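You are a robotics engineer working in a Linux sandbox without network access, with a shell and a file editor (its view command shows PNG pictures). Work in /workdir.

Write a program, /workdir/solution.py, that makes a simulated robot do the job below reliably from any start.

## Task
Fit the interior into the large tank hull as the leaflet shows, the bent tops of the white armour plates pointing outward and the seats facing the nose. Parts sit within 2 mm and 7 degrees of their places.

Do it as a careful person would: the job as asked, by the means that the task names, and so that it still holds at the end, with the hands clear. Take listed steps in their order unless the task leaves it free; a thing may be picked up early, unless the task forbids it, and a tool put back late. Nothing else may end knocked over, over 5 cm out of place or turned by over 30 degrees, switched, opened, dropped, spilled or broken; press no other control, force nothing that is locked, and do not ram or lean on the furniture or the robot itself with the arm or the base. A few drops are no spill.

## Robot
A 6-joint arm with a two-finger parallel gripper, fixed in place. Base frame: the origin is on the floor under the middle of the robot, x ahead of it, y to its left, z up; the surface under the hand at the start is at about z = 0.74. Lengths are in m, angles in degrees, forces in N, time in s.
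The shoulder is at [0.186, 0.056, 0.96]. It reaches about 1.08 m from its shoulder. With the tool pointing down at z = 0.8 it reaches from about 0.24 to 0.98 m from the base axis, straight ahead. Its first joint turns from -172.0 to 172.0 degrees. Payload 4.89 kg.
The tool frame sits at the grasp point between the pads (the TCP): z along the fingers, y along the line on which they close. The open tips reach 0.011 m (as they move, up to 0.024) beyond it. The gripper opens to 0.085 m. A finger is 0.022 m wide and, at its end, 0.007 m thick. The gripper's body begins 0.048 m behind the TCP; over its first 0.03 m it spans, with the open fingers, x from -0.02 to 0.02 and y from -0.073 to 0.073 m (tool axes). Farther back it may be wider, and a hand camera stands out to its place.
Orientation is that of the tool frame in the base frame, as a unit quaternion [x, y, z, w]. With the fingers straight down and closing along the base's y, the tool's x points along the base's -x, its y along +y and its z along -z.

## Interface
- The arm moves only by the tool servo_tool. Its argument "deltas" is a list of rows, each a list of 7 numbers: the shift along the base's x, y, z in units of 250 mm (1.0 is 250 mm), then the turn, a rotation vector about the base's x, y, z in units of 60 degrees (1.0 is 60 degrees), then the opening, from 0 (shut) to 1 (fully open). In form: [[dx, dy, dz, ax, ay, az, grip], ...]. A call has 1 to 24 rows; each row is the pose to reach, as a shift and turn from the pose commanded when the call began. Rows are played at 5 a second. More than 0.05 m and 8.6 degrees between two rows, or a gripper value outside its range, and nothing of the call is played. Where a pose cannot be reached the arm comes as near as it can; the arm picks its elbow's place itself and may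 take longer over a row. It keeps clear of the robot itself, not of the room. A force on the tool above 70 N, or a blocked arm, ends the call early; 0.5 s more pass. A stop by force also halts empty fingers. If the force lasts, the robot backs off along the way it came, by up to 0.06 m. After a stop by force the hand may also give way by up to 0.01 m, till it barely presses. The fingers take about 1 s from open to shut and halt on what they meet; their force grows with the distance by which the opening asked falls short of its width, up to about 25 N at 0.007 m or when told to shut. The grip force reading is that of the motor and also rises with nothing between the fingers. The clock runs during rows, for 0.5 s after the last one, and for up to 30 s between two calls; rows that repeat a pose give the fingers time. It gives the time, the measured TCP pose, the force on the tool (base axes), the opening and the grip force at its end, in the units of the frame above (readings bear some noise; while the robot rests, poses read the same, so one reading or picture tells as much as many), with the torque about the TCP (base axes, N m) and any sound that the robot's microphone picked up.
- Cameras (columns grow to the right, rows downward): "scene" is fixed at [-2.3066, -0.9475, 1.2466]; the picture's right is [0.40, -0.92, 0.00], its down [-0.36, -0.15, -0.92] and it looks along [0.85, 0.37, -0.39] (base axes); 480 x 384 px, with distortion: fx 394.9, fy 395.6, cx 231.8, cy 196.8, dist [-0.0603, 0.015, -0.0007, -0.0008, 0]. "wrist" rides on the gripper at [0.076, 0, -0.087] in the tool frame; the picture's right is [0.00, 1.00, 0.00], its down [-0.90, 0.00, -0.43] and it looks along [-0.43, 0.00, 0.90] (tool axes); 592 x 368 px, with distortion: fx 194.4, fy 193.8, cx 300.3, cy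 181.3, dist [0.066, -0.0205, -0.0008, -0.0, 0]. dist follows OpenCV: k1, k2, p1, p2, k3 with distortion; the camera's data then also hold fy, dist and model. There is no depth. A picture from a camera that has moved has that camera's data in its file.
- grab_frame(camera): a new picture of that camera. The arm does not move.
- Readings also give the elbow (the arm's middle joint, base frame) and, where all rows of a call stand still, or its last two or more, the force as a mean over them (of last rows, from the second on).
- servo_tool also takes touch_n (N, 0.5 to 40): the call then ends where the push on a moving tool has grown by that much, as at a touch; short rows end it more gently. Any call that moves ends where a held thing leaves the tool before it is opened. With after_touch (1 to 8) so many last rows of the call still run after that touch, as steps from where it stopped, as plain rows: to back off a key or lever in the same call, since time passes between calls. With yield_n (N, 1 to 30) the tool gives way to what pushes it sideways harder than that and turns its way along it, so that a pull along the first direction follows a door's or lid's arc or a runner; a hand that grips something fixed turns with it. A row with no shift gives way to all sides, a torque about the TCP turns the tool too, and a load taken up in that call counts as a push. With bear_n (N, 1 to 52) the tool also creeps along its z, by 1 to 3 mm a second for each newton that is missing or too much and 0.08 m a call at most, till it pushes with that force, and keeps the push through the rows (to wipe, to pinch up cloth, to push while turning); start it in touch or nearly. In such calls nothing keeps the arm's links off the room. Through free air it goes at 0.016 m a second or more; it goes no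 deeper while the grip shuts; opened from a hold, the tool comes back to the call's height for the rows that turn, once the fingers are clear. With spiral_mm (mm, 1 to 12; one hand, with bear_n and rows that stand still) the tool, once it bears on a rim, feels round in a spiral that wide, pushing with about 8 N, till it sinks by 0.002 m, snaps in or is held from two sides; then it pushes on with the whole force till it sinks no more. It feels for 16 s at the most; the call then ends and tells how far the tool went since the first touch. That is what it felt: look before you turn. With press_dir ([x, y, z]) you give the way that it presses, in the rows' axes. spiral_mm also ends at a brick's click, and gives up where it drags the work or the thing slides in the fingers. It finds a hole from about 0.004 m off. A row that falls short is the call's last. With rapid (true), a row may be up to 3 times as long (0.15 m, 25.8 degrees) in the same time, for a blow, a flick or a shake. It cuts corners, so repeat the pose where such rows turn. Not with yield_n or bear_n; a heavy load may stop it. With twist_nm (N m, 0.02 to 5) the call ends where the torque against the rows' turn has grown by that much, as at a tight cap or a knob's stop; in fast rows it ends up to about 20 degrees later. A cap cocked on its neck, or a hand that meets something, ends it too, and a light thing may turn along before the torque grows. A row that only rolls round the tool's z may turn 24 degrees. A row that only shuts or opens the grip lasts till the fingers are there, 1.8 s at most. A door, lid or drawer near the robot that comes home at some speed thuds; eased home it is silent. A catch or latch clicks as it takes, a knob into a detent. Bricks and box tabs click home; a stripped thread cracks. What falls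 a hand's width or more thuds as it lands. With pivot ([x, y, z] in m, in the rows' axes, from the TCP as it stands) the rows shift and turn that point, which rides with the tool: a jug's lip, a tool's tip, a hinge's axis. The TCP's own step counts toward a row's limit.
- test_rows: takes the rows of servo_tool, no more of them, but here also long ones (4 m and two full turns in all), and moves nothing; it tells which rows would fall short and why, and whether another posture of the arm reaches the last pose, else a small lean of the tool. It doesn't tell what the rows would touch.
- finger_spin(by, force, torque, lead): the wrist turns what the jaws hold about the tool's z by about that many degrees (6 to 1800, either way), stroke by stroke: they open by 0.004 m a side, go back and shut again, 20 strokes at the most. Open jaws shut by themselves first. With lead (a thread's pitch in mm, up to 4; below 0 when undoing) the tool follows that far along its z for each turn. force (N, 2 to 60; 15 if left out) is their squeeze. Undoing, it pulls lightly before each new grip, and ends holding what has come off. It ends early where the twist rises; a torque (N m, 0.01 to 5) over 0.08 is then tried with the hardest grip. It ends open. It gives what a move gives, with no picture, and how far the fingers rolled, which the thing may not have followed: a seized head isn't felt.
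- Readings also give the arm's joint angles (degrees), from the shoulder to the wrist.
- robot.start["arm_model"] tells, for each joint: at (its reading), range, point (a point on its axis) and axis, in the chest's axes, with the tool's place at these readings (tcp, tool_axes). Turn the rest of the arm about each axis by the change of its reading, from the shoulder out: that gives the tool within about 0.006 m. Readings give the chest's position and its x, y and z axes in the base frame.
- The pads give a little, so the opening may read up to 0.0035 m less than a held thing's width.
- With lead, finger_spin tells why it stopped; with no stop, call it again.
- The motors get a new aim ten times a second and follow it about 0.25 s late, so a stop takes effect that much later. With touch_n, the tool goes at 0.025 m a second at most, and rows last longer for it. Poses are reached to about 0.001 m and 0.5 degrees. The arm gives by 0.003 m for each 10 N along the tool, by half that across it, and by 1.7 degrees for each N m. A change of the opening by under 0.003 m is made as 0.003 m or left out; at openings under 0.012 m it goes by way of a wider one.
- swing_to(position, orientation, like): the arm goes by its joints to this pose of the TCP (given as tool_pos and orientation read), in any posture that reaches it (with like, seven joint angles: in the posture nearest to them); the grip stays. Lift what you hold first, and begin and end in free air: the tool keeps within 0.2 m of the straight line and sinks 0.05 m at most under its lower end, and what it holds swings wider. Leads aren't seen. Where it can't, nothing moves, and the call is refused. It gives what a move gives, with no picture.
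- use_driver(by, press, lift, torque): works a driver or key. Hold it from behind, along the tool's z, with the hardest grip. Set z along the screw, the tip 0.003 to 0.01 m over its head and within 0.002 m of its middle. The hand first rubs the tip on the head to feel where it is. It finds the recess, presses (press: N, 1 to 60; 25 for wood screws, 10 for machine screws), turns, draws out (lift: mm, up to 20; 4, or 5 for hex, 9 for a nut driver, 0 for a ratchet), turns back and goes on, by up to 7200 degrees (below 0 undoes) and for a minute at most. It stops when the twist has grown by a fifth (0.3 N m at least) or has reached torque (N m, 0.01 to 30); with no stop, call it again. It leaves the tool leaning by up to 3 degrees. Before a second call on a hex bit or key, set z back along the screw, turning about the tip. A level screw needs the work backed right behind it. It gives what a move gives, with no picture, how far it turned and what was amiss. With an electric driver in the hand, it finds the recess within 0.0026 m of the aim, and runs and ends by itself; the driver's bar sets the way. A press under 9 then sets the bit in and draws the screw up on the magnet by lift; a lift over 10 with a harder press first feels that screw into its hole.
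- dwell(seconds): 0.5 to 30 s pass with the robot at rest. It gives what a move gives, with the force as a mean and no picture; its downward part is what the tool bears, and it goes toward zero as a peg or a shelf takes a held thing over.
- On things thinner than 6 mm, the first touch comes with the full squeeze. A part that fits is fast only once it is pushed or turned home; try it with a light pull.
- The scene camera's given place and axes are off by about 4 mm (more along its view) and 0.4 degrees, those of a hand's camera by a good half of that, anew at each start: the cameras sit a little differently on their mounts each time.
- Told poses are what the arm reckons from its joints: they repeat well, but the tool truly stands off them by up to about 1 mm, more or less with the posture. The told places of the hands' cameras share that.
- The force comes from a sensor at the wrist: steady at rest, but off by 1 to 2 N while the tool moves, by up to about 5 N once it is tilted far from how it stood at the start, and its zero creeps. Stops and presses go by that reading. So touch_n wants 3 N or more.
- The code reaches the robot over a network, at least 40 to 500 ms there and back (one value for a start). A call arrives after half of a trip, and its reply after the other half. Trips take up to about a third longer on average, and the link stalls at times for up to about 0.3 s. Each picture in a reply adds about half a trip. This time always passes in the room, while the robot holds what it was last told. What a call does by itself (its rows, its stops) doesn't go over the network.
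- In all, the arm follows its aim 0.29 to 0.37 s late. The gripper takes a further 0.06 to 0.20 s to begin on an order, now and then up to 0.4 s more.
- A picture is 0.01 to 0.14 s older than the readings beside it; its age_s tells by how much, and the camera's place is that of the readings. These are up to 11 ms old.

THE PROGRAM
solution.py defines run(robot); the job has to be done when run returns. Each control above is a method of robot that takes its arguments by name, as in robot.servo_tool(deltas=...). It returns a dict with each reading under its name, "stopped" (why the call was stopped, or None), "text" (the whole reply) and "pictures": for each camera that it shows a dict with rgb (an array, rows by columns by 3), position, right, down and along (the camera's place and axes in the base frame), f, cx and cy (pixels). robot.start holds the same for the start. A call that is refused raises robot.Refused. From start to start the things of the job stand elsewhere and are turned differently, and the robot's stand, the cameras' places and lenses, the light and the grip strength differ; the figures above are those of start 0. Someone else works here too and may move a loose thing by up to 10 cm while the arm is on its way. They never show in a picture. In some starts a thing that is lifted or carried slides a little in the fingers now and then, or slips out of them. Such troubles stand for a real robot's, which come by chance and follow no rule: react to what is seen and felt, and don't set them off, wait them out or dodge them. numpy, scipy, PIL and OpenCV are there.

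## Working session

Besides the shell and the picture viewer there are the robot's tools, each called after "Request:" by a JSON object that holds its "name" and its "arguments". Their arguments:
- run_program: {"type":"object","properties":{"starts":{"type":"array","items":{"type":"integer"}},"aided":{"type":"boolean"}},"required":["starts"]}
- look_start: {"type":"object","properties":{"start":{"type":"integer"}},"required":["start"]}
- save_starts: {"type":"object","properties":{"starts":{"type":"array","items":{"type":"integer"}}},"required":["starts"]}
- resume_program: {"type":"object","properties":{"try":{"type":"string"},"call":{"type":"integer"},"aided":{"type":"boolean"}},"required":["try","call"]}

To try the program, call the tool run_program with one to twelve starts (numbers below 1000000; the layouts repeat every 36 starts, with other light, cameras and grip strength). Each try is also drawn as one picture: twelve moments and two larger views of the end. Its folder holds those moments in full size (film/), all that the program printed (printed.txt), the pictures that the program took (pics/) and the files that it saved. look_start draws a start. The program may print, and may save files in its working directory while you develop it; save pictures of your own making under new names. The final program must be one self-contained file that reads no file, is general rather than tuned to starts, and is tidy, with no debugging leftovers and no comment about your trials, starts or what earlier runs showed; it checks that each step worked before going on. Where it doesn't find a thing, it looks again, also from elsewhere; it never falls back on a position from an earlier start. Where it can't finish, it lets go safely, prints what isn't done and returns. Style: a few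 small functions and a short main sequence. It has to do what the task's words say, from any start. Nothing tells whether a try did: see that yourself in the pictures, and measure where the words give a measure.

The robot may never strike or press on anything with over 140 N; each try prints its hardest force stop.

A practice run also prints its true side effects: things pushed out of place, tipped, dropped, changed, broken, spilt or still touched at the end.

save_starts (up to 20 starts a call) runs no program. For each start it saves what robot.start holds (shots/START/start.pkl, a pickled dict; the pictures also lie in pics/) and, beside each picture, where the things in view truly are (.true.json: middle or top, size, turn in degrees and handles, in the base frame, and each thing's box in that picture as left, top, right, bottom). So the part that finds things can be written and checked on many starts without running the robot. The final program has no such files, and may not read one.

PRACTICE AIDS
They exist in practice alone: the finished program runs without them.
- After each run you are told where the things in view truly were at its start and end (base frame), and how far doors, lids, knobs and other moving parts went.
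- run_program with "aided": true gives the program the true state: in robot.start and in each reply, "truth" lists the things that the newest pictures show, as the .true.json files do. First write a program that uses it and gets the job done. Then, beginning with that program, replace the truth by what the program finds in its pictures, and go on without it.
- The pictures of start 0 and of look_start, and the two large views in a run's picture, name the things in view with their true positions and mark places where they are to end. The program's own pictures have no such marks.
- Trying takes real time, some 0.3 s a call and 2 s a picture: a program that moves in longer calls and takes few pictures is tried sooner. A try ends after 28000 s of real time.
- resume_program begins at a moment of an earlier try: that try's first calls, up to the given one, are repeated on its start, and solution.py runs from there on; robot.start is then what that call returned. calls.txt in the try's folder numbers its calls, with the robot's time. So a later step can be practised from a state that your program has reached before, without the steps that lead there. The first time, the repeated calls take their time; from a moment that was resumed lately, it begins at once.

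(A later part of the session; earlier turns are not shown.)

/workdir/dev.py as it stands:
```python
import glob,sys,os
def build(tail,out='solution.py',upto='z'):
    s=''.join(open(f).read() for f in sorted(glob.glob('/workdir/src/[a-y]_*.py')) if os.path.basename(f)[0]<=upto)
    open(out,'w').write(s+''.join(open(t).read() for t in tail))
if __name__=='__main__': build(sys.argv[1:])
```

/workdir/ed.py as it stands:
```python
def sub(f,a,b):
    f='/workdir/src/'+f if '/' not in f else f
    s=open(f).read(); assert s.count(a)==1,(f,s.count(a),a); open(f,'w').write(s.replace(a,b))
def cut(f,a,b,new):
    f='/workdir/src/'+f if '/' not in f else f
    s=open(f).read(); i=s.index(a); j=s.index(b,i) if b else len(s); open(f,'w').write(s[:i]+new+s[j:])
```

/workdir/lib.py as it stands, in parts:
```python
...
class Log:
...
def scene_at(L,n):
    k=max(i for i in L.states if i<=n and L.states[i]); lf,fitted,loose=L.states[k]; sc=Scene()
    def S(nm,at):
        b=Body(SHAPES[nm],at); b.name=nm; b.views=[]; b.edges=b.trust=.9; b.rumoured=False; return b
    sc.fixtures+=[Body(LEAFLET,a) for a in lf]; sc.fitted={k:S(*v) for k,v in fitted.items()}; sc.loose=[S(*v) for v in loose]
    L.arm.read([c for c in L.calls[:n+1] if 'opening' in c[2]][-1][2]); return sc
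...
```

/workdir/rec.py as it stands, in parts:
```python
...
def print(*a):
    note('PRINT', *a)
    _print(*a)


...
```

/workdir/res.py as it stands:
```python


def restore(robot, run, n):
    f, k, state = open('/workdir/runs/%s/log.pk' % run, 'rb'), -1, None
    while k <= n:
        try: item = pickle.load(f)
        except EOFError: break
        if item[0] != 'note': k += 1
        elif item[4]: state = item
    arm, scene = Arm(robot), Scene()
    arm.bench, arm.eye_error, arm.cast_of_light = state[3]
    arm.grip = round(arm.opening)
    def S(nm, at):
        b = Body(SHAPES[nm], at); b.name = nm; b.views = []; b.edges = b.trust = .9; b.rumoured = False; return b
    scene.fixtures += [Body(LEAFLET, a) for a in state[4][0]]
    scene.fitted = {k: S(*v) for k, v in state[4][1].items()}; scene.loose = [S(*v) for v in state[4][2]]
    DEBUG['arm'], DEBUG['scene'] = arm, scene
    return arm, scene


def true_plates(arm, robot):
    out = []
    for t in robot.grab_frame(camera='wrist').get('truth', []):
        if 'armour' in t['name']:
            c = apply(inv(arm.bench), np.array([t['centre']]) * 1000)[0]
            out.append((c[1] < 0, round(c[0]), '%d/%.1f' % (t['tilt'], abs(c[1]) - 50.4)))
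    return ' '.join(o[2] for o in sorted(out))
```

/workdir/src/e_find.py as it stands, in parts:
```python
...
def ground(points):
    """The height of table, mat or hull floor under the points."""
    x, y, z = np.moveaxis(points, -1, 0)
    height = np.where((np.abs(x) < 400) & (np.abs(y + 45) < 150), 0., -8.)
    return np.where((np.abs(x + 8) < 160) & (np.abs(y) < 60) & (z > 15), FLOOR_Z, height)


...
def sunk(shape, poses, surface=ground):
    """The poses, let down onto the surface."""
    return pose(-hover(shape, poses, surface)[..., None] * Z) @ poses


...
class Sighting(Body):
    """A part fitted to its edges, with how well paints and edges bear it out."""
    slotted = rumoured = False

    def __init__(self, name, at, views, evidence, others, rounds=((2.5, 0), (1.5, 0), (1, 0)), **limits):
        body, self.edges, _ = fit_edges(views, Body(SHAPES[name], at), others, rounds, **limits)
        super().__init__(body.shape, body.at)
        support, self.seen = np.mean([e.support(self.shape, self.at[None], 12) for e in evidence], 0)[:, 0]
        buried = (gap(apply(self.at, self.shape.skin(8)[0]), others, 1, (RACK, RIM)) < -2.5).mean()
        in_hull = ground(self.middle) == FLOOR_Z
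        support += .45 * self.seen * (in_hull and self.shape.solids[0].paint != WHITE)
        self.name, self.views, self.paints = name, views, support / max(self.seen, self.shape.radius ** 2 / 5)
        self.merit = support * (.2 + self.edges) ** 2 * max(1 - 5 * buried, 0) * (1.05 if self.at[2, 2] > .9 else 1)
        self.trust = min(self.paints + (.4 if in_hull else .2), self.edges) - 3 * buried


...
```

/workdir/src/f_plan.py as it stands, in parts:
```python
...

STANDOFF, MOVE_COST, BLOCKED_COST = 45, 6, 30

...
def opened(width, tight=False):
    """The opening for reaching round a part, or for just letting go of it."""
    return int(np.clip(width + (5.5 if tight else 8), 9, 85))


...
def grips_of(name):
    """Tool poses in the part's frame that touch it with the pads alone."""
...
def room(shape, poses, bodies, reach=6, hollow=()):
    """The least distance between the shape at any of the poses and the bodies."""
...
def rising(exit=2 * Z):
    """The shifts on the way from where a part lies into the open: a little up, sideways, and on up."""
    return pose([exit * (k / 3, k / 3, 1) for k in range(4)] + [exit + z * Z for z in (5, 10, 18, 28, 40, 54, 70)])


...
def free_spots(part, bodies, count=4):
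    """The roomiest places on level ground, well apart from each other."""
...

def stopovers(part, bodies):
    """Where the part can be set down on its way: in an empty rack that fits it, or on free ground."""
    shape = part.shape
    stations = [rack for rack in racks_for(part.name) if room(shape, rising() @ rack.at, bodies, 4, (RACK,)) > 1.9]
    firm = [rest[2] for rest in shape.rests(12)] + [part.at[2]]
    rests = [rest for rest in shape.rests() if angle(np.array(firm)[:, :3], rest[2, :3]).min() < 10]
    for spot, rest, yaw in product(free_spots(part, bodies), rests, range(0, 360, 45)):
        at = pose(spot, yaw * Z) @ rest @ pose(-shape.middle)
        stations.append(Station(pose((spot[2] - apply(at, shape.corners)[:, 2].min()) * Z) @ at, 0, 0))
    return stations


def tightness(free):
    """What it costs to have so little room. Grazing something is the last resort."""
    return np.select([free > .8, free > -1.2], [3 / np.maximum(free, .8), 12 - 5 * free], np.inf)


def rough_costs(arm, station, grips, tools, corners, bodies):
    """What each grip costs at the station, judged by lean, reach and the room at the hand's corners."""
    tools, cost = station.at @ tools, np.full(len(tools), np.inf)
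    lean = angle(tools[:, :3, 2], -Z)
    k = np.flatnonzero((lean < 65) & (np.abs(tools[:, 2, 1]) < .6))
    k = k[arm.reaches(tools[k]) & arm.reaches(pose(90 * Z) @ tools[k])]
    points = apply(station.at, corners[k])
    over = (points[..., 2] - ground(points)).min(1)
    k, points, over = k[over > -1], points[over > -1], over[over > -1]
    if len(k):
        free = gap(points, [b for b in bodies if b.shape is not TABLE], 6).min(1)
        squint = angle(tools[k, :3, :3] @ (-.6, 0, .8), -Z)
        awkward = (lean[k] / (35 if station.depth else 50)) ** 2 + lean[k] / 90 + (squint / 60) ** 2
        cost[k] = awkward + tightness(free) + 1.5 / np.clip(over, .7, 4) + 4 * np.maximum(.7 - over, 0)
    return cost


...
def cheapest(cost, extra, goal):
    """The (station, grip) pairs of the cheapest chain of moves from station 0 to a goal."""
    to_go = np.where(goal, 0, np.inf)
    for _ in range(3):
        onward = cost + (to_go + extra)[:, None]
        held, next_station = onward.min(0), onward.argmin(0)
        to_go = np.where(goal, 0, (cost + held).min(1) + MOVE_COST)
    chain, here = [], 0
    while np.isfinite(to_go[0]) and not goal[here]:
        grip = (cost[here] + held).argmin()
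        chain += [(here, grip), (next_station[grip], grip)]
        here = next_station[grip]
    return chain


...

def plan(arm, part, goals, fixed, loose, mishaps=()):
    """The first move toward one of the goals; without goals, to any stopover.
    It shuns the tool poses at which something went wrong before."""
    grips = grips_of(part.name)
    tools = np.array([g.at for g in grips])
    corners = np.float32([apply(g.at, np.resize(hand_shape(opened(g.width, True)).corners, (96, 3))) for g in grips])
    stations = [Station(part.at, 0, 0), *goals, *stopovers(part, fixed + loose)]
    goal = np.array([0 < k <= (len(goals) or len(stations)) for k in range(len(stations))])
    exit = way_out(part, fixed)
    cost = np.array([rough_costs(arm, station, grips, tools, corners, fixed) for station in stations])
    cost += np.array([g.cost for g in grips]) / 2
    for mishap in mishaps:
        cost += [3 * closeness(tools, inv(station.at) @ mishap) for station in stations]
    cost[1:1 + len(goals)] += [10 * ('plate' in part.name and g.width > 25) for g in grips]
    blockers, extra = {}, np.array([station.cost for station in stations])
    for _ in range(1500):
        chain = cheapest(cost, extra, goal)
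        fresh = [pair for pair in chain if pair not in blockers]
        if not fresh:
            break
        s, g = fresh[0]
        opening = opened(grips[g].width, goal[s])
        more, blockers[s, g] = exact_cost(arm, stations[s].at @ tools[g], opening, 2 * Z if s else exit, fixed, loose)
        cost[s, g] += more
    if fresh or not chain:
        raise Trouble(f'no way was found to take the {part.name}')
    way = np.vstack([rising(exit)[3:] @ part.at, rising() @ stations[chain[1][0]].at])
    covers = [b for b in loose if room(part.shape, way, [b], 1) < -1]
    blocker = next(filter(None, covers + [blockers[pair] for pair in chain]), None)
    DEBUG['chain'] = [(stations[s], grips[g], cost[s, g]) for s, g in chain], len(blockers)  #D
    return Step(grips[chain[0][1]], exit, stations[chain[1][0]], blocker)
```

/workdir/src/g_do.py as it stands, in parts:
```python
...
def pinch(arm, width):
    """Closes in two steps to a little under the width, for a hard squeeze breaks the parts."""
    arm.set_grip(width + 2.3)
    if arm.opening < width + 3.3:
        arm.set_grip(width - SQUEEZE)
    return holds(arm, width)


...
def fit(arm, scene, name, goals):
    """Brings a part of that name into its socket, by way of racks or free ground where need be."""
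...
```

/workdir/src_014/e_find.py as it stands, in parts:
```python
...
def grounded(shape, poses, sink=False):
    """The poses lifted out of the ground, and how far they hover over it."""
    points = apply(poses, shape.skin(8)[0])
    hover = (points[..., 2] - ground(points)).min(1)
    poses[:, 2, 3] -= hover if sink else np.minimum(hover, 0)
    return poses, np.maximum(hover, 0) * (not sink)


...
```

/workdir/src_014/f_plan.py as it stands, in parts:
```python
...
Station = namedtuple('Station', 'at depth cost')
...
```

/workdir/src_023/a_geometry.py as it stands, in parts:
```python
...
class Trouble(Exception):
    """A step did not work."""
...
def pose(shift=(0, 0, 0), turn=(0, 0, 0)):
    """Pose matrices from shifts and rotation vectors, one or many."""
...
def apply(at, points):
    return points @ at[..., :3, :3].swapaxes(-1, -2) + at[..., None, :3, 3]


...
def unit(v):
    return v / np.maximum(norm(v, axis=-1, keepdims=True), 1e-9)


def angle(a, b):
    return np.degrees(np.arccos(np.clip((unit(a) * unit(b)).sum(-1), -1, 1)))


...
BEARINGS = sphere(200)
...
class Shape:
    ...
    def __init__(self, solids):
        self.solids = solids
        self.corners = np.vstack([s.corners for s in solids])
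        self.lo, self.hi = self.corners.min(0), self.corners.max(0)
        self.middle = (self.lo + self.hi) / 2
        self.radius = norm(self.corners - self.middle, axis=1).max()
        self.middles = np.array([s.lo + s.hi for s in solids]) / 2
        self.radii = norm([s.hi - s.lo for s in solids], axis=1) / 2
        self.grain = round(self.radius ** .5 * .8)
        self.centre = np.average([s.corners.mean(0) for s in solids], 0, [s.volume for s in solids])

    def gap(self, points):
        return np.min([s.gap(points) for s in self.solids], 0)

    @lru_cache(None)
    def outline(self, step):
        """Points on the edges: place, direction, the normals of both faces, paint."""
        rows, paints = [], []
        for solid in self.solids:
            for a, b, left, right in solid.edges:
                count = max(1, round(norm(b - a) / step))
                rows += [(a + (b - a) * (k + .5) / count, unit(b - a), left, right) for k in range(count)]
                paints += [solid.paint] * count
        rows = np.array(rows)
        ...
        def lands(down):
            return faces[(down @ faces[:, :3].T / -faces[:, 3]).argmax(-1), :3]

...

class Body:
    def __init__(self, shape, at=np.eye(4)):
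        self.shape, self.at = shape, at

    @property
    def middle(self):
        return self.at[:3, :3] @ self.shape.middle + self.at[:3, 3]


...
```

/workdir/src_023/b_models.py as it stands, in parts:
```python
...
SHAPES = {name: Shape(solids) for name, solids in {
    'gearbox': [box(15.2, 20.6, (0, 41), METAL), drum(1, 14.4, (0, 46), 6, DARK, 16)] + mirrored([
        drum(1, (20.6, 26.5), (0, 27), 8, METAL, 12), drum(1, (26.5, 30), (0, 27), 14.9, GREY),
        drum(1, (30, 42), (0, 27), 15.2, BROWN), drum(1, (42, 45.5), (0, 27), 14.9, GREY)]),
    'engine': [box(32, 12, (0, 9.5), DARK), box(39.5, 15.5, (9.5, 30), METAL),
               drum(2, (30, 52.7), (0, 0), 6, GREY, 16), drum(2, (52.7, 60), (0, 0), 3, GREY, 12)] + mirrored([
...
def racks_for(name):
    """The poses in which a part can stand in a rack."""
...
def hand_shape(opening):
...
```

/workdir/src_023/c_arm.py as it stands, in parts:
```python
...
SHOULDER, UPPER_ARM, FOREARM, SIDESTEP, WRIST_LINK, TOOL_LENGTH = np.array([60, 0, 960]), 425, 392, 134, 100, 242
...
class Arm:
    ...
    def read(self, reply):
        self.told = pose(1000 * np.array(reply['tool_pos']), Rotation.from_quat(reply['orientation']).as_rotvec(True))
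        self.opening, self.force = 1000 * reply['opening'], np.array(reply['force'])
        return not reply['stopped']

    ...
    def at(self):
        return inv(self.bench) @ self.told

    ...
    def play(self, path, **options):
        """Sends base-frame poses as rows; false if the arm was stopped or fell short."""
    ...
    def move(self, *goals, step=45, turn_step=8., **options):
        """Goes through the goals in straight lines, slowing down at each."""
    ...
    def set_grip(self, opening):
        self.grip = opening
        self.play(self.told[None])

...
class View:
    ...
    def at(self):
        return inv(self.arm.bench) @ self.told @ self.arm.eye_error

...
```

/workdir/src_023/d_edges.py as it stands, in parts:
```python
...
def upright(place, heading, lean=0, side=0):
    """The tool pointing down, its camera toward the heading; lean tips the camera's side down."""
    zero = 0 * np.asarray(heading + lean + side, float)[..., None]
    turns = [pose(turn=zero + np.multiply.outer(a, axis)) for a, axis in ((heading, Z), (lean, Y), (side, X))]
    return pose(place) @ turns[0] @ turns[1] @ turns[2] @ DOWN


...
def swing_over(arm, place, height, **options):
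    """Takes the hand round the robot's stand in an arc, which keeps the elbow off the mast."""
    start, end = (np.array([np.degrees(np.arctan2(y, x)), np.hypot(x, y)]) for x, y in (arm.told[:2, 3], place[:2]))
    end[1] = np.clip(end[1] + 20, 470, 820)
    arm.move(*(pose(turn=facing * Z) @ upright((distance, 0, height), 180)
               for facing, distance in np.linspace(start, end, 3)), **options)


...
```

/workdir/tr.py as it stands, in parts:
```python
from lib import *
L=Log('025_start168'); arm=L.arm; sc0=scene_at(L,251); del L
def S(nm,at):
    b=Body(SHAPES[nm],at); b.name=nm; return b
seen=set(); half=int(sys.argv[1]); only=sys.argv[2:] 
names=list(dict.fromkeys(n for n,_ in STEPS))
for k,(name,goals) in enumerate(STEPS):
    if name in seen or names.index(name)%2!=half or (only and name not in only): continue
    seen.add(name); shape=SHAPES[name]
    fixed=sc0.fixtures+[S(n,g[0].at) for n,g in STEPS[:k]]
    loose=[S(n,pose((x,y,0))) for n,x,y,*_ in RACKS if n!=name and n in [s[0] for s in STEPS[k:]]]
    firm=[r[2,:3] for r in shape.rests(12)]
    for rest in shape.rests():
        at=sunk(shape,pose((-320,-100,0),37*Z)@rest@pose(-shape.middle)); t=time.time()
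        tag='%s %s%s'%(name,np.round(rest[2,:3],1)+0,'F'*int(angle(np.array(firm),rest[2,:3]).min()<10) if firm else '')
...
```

```bash
cd /workdir && cp -r src src_025 && python3 - <<'E'
from ed import *
sub('d_edges.py','''    start, end = (np.array([np.degrees(np.arctan2(y, x)), np.hypot(x, y)]) for x, y in (arm.told[:2, 3], place[:2]))
    end[1] = np.clip(end[1] + 20, 470, 820)
    arm.move(*(pose(turn=facing * Z) @ upright((distance, 0, height), 180)
               for facing, distance in np.linspace(start, end, 3)), **options)
''','''    start, end = (np.degrees(np.arctan2(y, x)) for x, y, _ in (arm.told[:3, 3] - SHOULDER, place - SHOULDER))
    swings = np.linspace(0, end - start, 2 + int(abs(end - start) / 2.5))
    arm.play(pose(SHOULDER, np.outer(swings[1:], Z)) @ pose(-SHOULDER) @ arm.told, **options)
    distance = np.clip(norm((place - SHOULDER)[:2]) + 20, 430, 780)
    arm.move(pose(SHOULDER * X, end * Z) @ upright((distance, 0, height), 180), **options)
''')
sub('g_do.py','''    arm.set_grip(width + 2.3)
    if arm.opening < width + 3.3:''','''    arm.set_grip(min(width + 2.3, arm.opening - 3.3))
    if arm.opening < width + 4:''')
sub('e_find.py','''        support += .45 * self.seen * (in_hull and self.shape.solids[0].paint != WHITE)
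''','''        support += .45 * self.seen * (in_hull and self.shape.solids[0].paint != WHITE)
        support = max(support, 2.5 * (self.edges - .7) * self.seen)
''')
sub('e_find.py','''    """A part fitted to its edges, with how well paints and edges bear it out."""''','''    """A part fitted to its edges, with how well paints and edges bear it out.
    Shade changes the paints, so they count less inside the hull and where nearly all edges fit."""''')
sub('a_geometry.py','''        self.centre = np.average([s.corners.mean(0) for s in solids], 0, [s.volume for s in solids])
''','''        self.centre = np.average([s.corners.mean(0) for s in solids], 0, [s.volume for s in solids])
        self.faces = ConvexHull(self.corners - self.centre).equations
''')
cut('a_geometry.py','''    @lru_cache(None)
    def rests''','class Body','''    def lands(self, down):
        """The side onto which it falls if that direction points down."""
        return self.faces[(down @ self.faces[:, :3].T / -self.faces[:, 3]).argmax(-1), :3]

    @lru_cache(None)
    def rests(self, tilt=0):
        """The turns in which it lies still on a flat top, even if that is tilted so much."""
        sides = []
        for down in (-Z, X, -X, Y, -Y, Z):
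            for _ in range(6):
                down = self.lands(down)
            tilted = down + np.tan(np.radians(tilt)) * unit(np.cross(BEARINGS, down))
            if all(angle(down, side) > 15 for side in sides) and angle(self.lands(tilted), down).max() < 1:
                sides.append(down)
        return np.array([pose(turn=unit(np.cross(down + 1e-6 * Y, -Z)) * angle(down, -Z)) for down in sides])


''')
cut('f_plan.py','def stopovers','def tightness','''def grounded(shape, spots, turns, cost=0):
    """Stations on the ground at the spots, in each of the turns and all round the compass."""
    poses = [pose(spot, yaw * Z) @ turn @ pose(-shape.middle) for spot, turn, yaw in product(spots, turns, range(0, 360, 45))]
    return [Station(sunk(shape, at), 0, cost) for at in poses]


def stopovers(part, spots, bodies):
    """Where the part can be set down on its way: in an empty rack that fits it, or lying firmly on free ground."""
    shape = part.shape
    racks = [rack for rack in racks_for(part.name) if room(shape, rising() @ rack.at, bodies, 4, (RACK,)) > 1.9]
    firm = np.array([*shape.rests(12), *[part.at] * (not part.slotted)])[:, 2, :3]
    return racks + grounded(shape, spots, [rest for rest in shape.rests() if angle(firm, rest[2, :3]).min() < 10])


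def rightings(part, spots):
    """For a part that lies upside down: where it can be let go aslant, so that it falls onto its foot."""
    def rights_itself(turn):
        return angle(part.shape.lands(-pose(turn=1.2 * turn)[2, :3]), -Z) < 1

    turns = [tilt * axis for tilt in (25, 55) for axis in (X, -X, Y, -Y) if part.at[2, 2] < -.3]
    return grounded(part.shape, spots[:2], [pose(turn=turn) for turn in turns if rights_itself(turn)], RIGHTING_COST)


''')
sub('f_plan.py','STANDOFF, MOVE_COST, BLOCKED_COST = 45, 6, 30','STANDOFF, MOVE_COST, RIGHTING_COST, BLOCKED_COST = 45, 6, 22, 30')
sub('f_plan.py','''    stations = [Station(part.at, 0, 0), *goals, *stopovers(part, fixed + loose)]
    goal = np.array([0 < k <= (len(goals) or len(stations)) for k in range(len(stations))])
''','''    spots = free_spots(part, fixed + loose)
    ends = goals and goals + rightings(part, spots)
    stations = [Station(part.at, 0, 0), *ends, *stopovers(part, spots, fixed + loose)]
    goal = np.array([0 < k <= (len(ends) or len(stations)) for k in range(len(stations))])
''')
sub('f_plan.py','np.abs(tools[:, 2, 1]) < .6))','np.abs(tools[:, 2, 1]) < .65))')
for f in ('lib.py','res.py'):
    s=open(f).read().replace('b.rumoured = False;','b.rumoured = b.slotted = False;').replace('b.rumoured=False;','b.rumoured=b.slotted=False;'); open(f,'w').write(s)
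s=open('tr.py').read().replace('b.name=nm;','b.name=nm; b.slotted=False;').replace('for rest in shape.rests():','for rest in shape.rests():\n        if only and rest[2,2]>-.3: continue'); open('tr.py','w').write(s)
E
python3 tr.py 0 gearbox 'air cleaner' locker; python3 tr.py 1 seat engine
```

```text
gearbox [-0.6  0.  -0.8] 5s [-333,-110 d0 t140 w34 L65 h-97 c4.4] [-478,-118 d0 t90 w34 L34 h-135 c3.7] [-478,-118 d0 t90 w34 L56 h-135 c3.2] [-143,0 d5 t0 w34 L34 h-90 c3.9] n5
air cleaner [ 0.  0. -1.]F 6s NO WAY
locker [ 0.  0. -1.]F 14s [-320,-100 d0 t180 w22 L56 h-53 c3.4] [312,-142 d0 t90 w22 L34 h135 c3.6] [312,-142 d0 t90 w22 L56 h135 c3.5] [28,0 d5 t0 w22 L34 h90 c5.8] n146
engine [ 0.  0. -1.] 5s [-320,-100 d0 t180 w80 L45 h-53 c5.3] [320,-150 d0 t73 w80 L62 h135 c4.5] [320,-150 d0 t73 w80 L51 h-45 c4.0] [-58,0 d5 t0 w80 L23 h90 c3.9] n70
seat [-0.8  0.  -0.6]F 7s [-334,-110 d0 t127 w26 L48 h-143 c2.8] [-349,-150 d0 t25 w26 L54 h180 c5.4] n15
```

```bash
cd /workdir && python3 - <<'E'
from ed import *
cut('f_plan.py','''    def rights_itself''','def tightness','''    turns = pose(turn=[tilt * axis for tilt in (25, 62, 68) for axis in (X, -X, Y, -Y)])
    falls_upright = (angle(part.shape.lands(-turns[:, 2, :3]), -Z) < 1) & (part.at[2, 2] < -.3)
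    return grounded(part.shape, spots[:2], turns[falls_upright], RIGHTING_COST)


''')
E
python3 tr.py 0 'air cleaner'; python3 tr.py 1 seat
```

```text
air cleaner [ 0.  0. -1.]F 6s NO WAY
seat [-0.8  0.  -0.6]F 5s [-334,-110 d0 t127 w26 L48 h-143 c2.8] [-349,-150 d0 t25 w26 L54 h180 c5.4] n15
```

```bash
cd /workdir && cat > t.py <<'E'
from lib import *
L=Log('025_start168'); arm=L.arm; sc=scene_at(L,251); shape=SHAPES['air cleaner']
b=Body(shape,sunk(shape,pose((-320,-100,0),37*Z)@shape.rests()[-1]@pose(-shape.middle))); b.name='air cleaner'; b.slotted=False
grips=grips_of(b.name); tools=np.array([g.at for g in grips]); corners = np.float32([apply(g.at, np.resize(hand_shape(opened(g.width, True)).corners, (96, 3))) for g in grips])
c0=rough_costs(arm,Station(b.at,0,0),grips,tools,corners,sc.fixtures); print(len(grips),np.isfinite(c0).sum(), np.unique(np.round(angle((b.at@tools)[np.isfinite(c0),:3,2],-Z))))
R=rightings(b,free_spots(b,sc.fixtures)); print(len(R))
for st in R[::8]:
    c=rough_costs(arm,st,grips,tools,corners,sc.fixtures); print(round(angle(st.at[:3,2],Z)),np.isfinite(c).sum(),np.isfinite(c+c0).sum(),end=' | ')
print(shape.centre)
E
python3 t.py
```

```text
6400 433 [ 0. 11. 22. 23. 34. 45. 56.]
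192
25 655 0 | 25 703 0 | 25 878 0 | 25 860 0 | 62 292 0 | 62 331 0 | 62 576 0 | 62 570 0 | 68 213 0 | 68 221 0 | 68 475 0 | 68 472 0 | 25 648 0 | 25 629 0 | 25 838 0 | 25 849 0 | 62 280 0 | 62 286 0 | 62 575 0 | 62 579 0 | 68 202 0 | 68 193 0 | 68 454 0 | 68 451 0 | [-0.   -0.    5.59]
```

```bash
cd /workdir && python3 - <<'E'
from ed import *
cut('f_plan.py','def stopovers','def tightness','''def stopovers(part, spots, bodies, daring):
    """Where the part can be set down on its way: in an empty rack that fits it, or on free ground.
    Only if daring, it is stood on a narrow side."""
    shape = part.shape
    racks = [rack for rack in racks_for(part.name) if room(shape, rising() @ rack.at, bodies, 4, (RACK,)) > 1.9]
    return racks + grounded(shape, spots, shape.rests(12)) + grounded(shape, spots * daring, shape.rests(), 2 * DARING_COST)


def rightings(part, spots):
    """For a part that lies upside down: where it can be let go aslant, so that it falls onto its foot."""
    turns = pose(turn=25 * np.array([X, -X, Y, -Y]))
    falls_upright = (angle(part.shape.lands(-turns[:, 2, :3]), -Z) < 1) & (part.at[2, 2] < -.3)
    return grounded(part.shape, spots, turns[falls_upright], DARING_COST)


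''')
sub('f_plan.py','STANDOFF, MOVE_COST, RIGHTING_COST, BLOCKED_COST = 45, 6, 22, 30','STANDOFF, MOVE_COST, DARING_COST, BLOCKED_COST = 45, 6, 20, 30')
sub('f_plan.py','''stopovers(part, spots, fixed + loose)]''','''stopovers(part, spots, fixed + loose, daring)]''')
sub('f_plan.py','mishaps=()):','mishaps=(), daring=False):')
sub('f_plan.py','''    if fresh or not chain:
        raise Trouble(f'no way was found to take the {part.name}')
''','''    if fresh or not chain:
        if daring:
            raise Trouble(f'no way was found to take the {part.name}')
        return plan(arm, part, goals, fixed, loose, mishaps, True)
''')
E
python3 tr.py 0 'air cleaner'; python3 tr.py 1 seat; python3 -c "
from lib import *
for n,s in SHAPES.items(): print(n,len(s.rests(12)),len(s.rests()))"
```

```text
air cleaner [ 0.  0. -1.]F 15s [-320,-100 d0 t180 w34 L45 h-143 c10.0] [365,5 d0 t84 w34 L51 h-57 c4.8] [365,5 d0 t84 w34 L62 h140 c4.4] [-58,0 d7 t0 w34 L22 h180 c3.7] n13
seat [-0.8  0.  -0.6]F 9s [-334,-110 d0 t127 w26 L48 h-143 c2.8] [-349,-150 d0 t25 w26 L54 h180 c5.4] n15
gearbox 5 6
engine 3 6
air cleaner 2 6
radiator 2 6
locker 6 6
seat 5 6
fan bulkhead 2 6
engine bulkhead 2 6
long plate 2 6
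medium plate 2 6
short plate 2 6
```

```bash
cd /workdir && python3 - <<'E'
from ed import *
sub('f_plan.py','''    for _ in range(3):
        onward''','''    for _ in range(4):
        onward''')
E
python3 dev.py rec.py && python3 -c "import solution"
```

```text
(no output)
```

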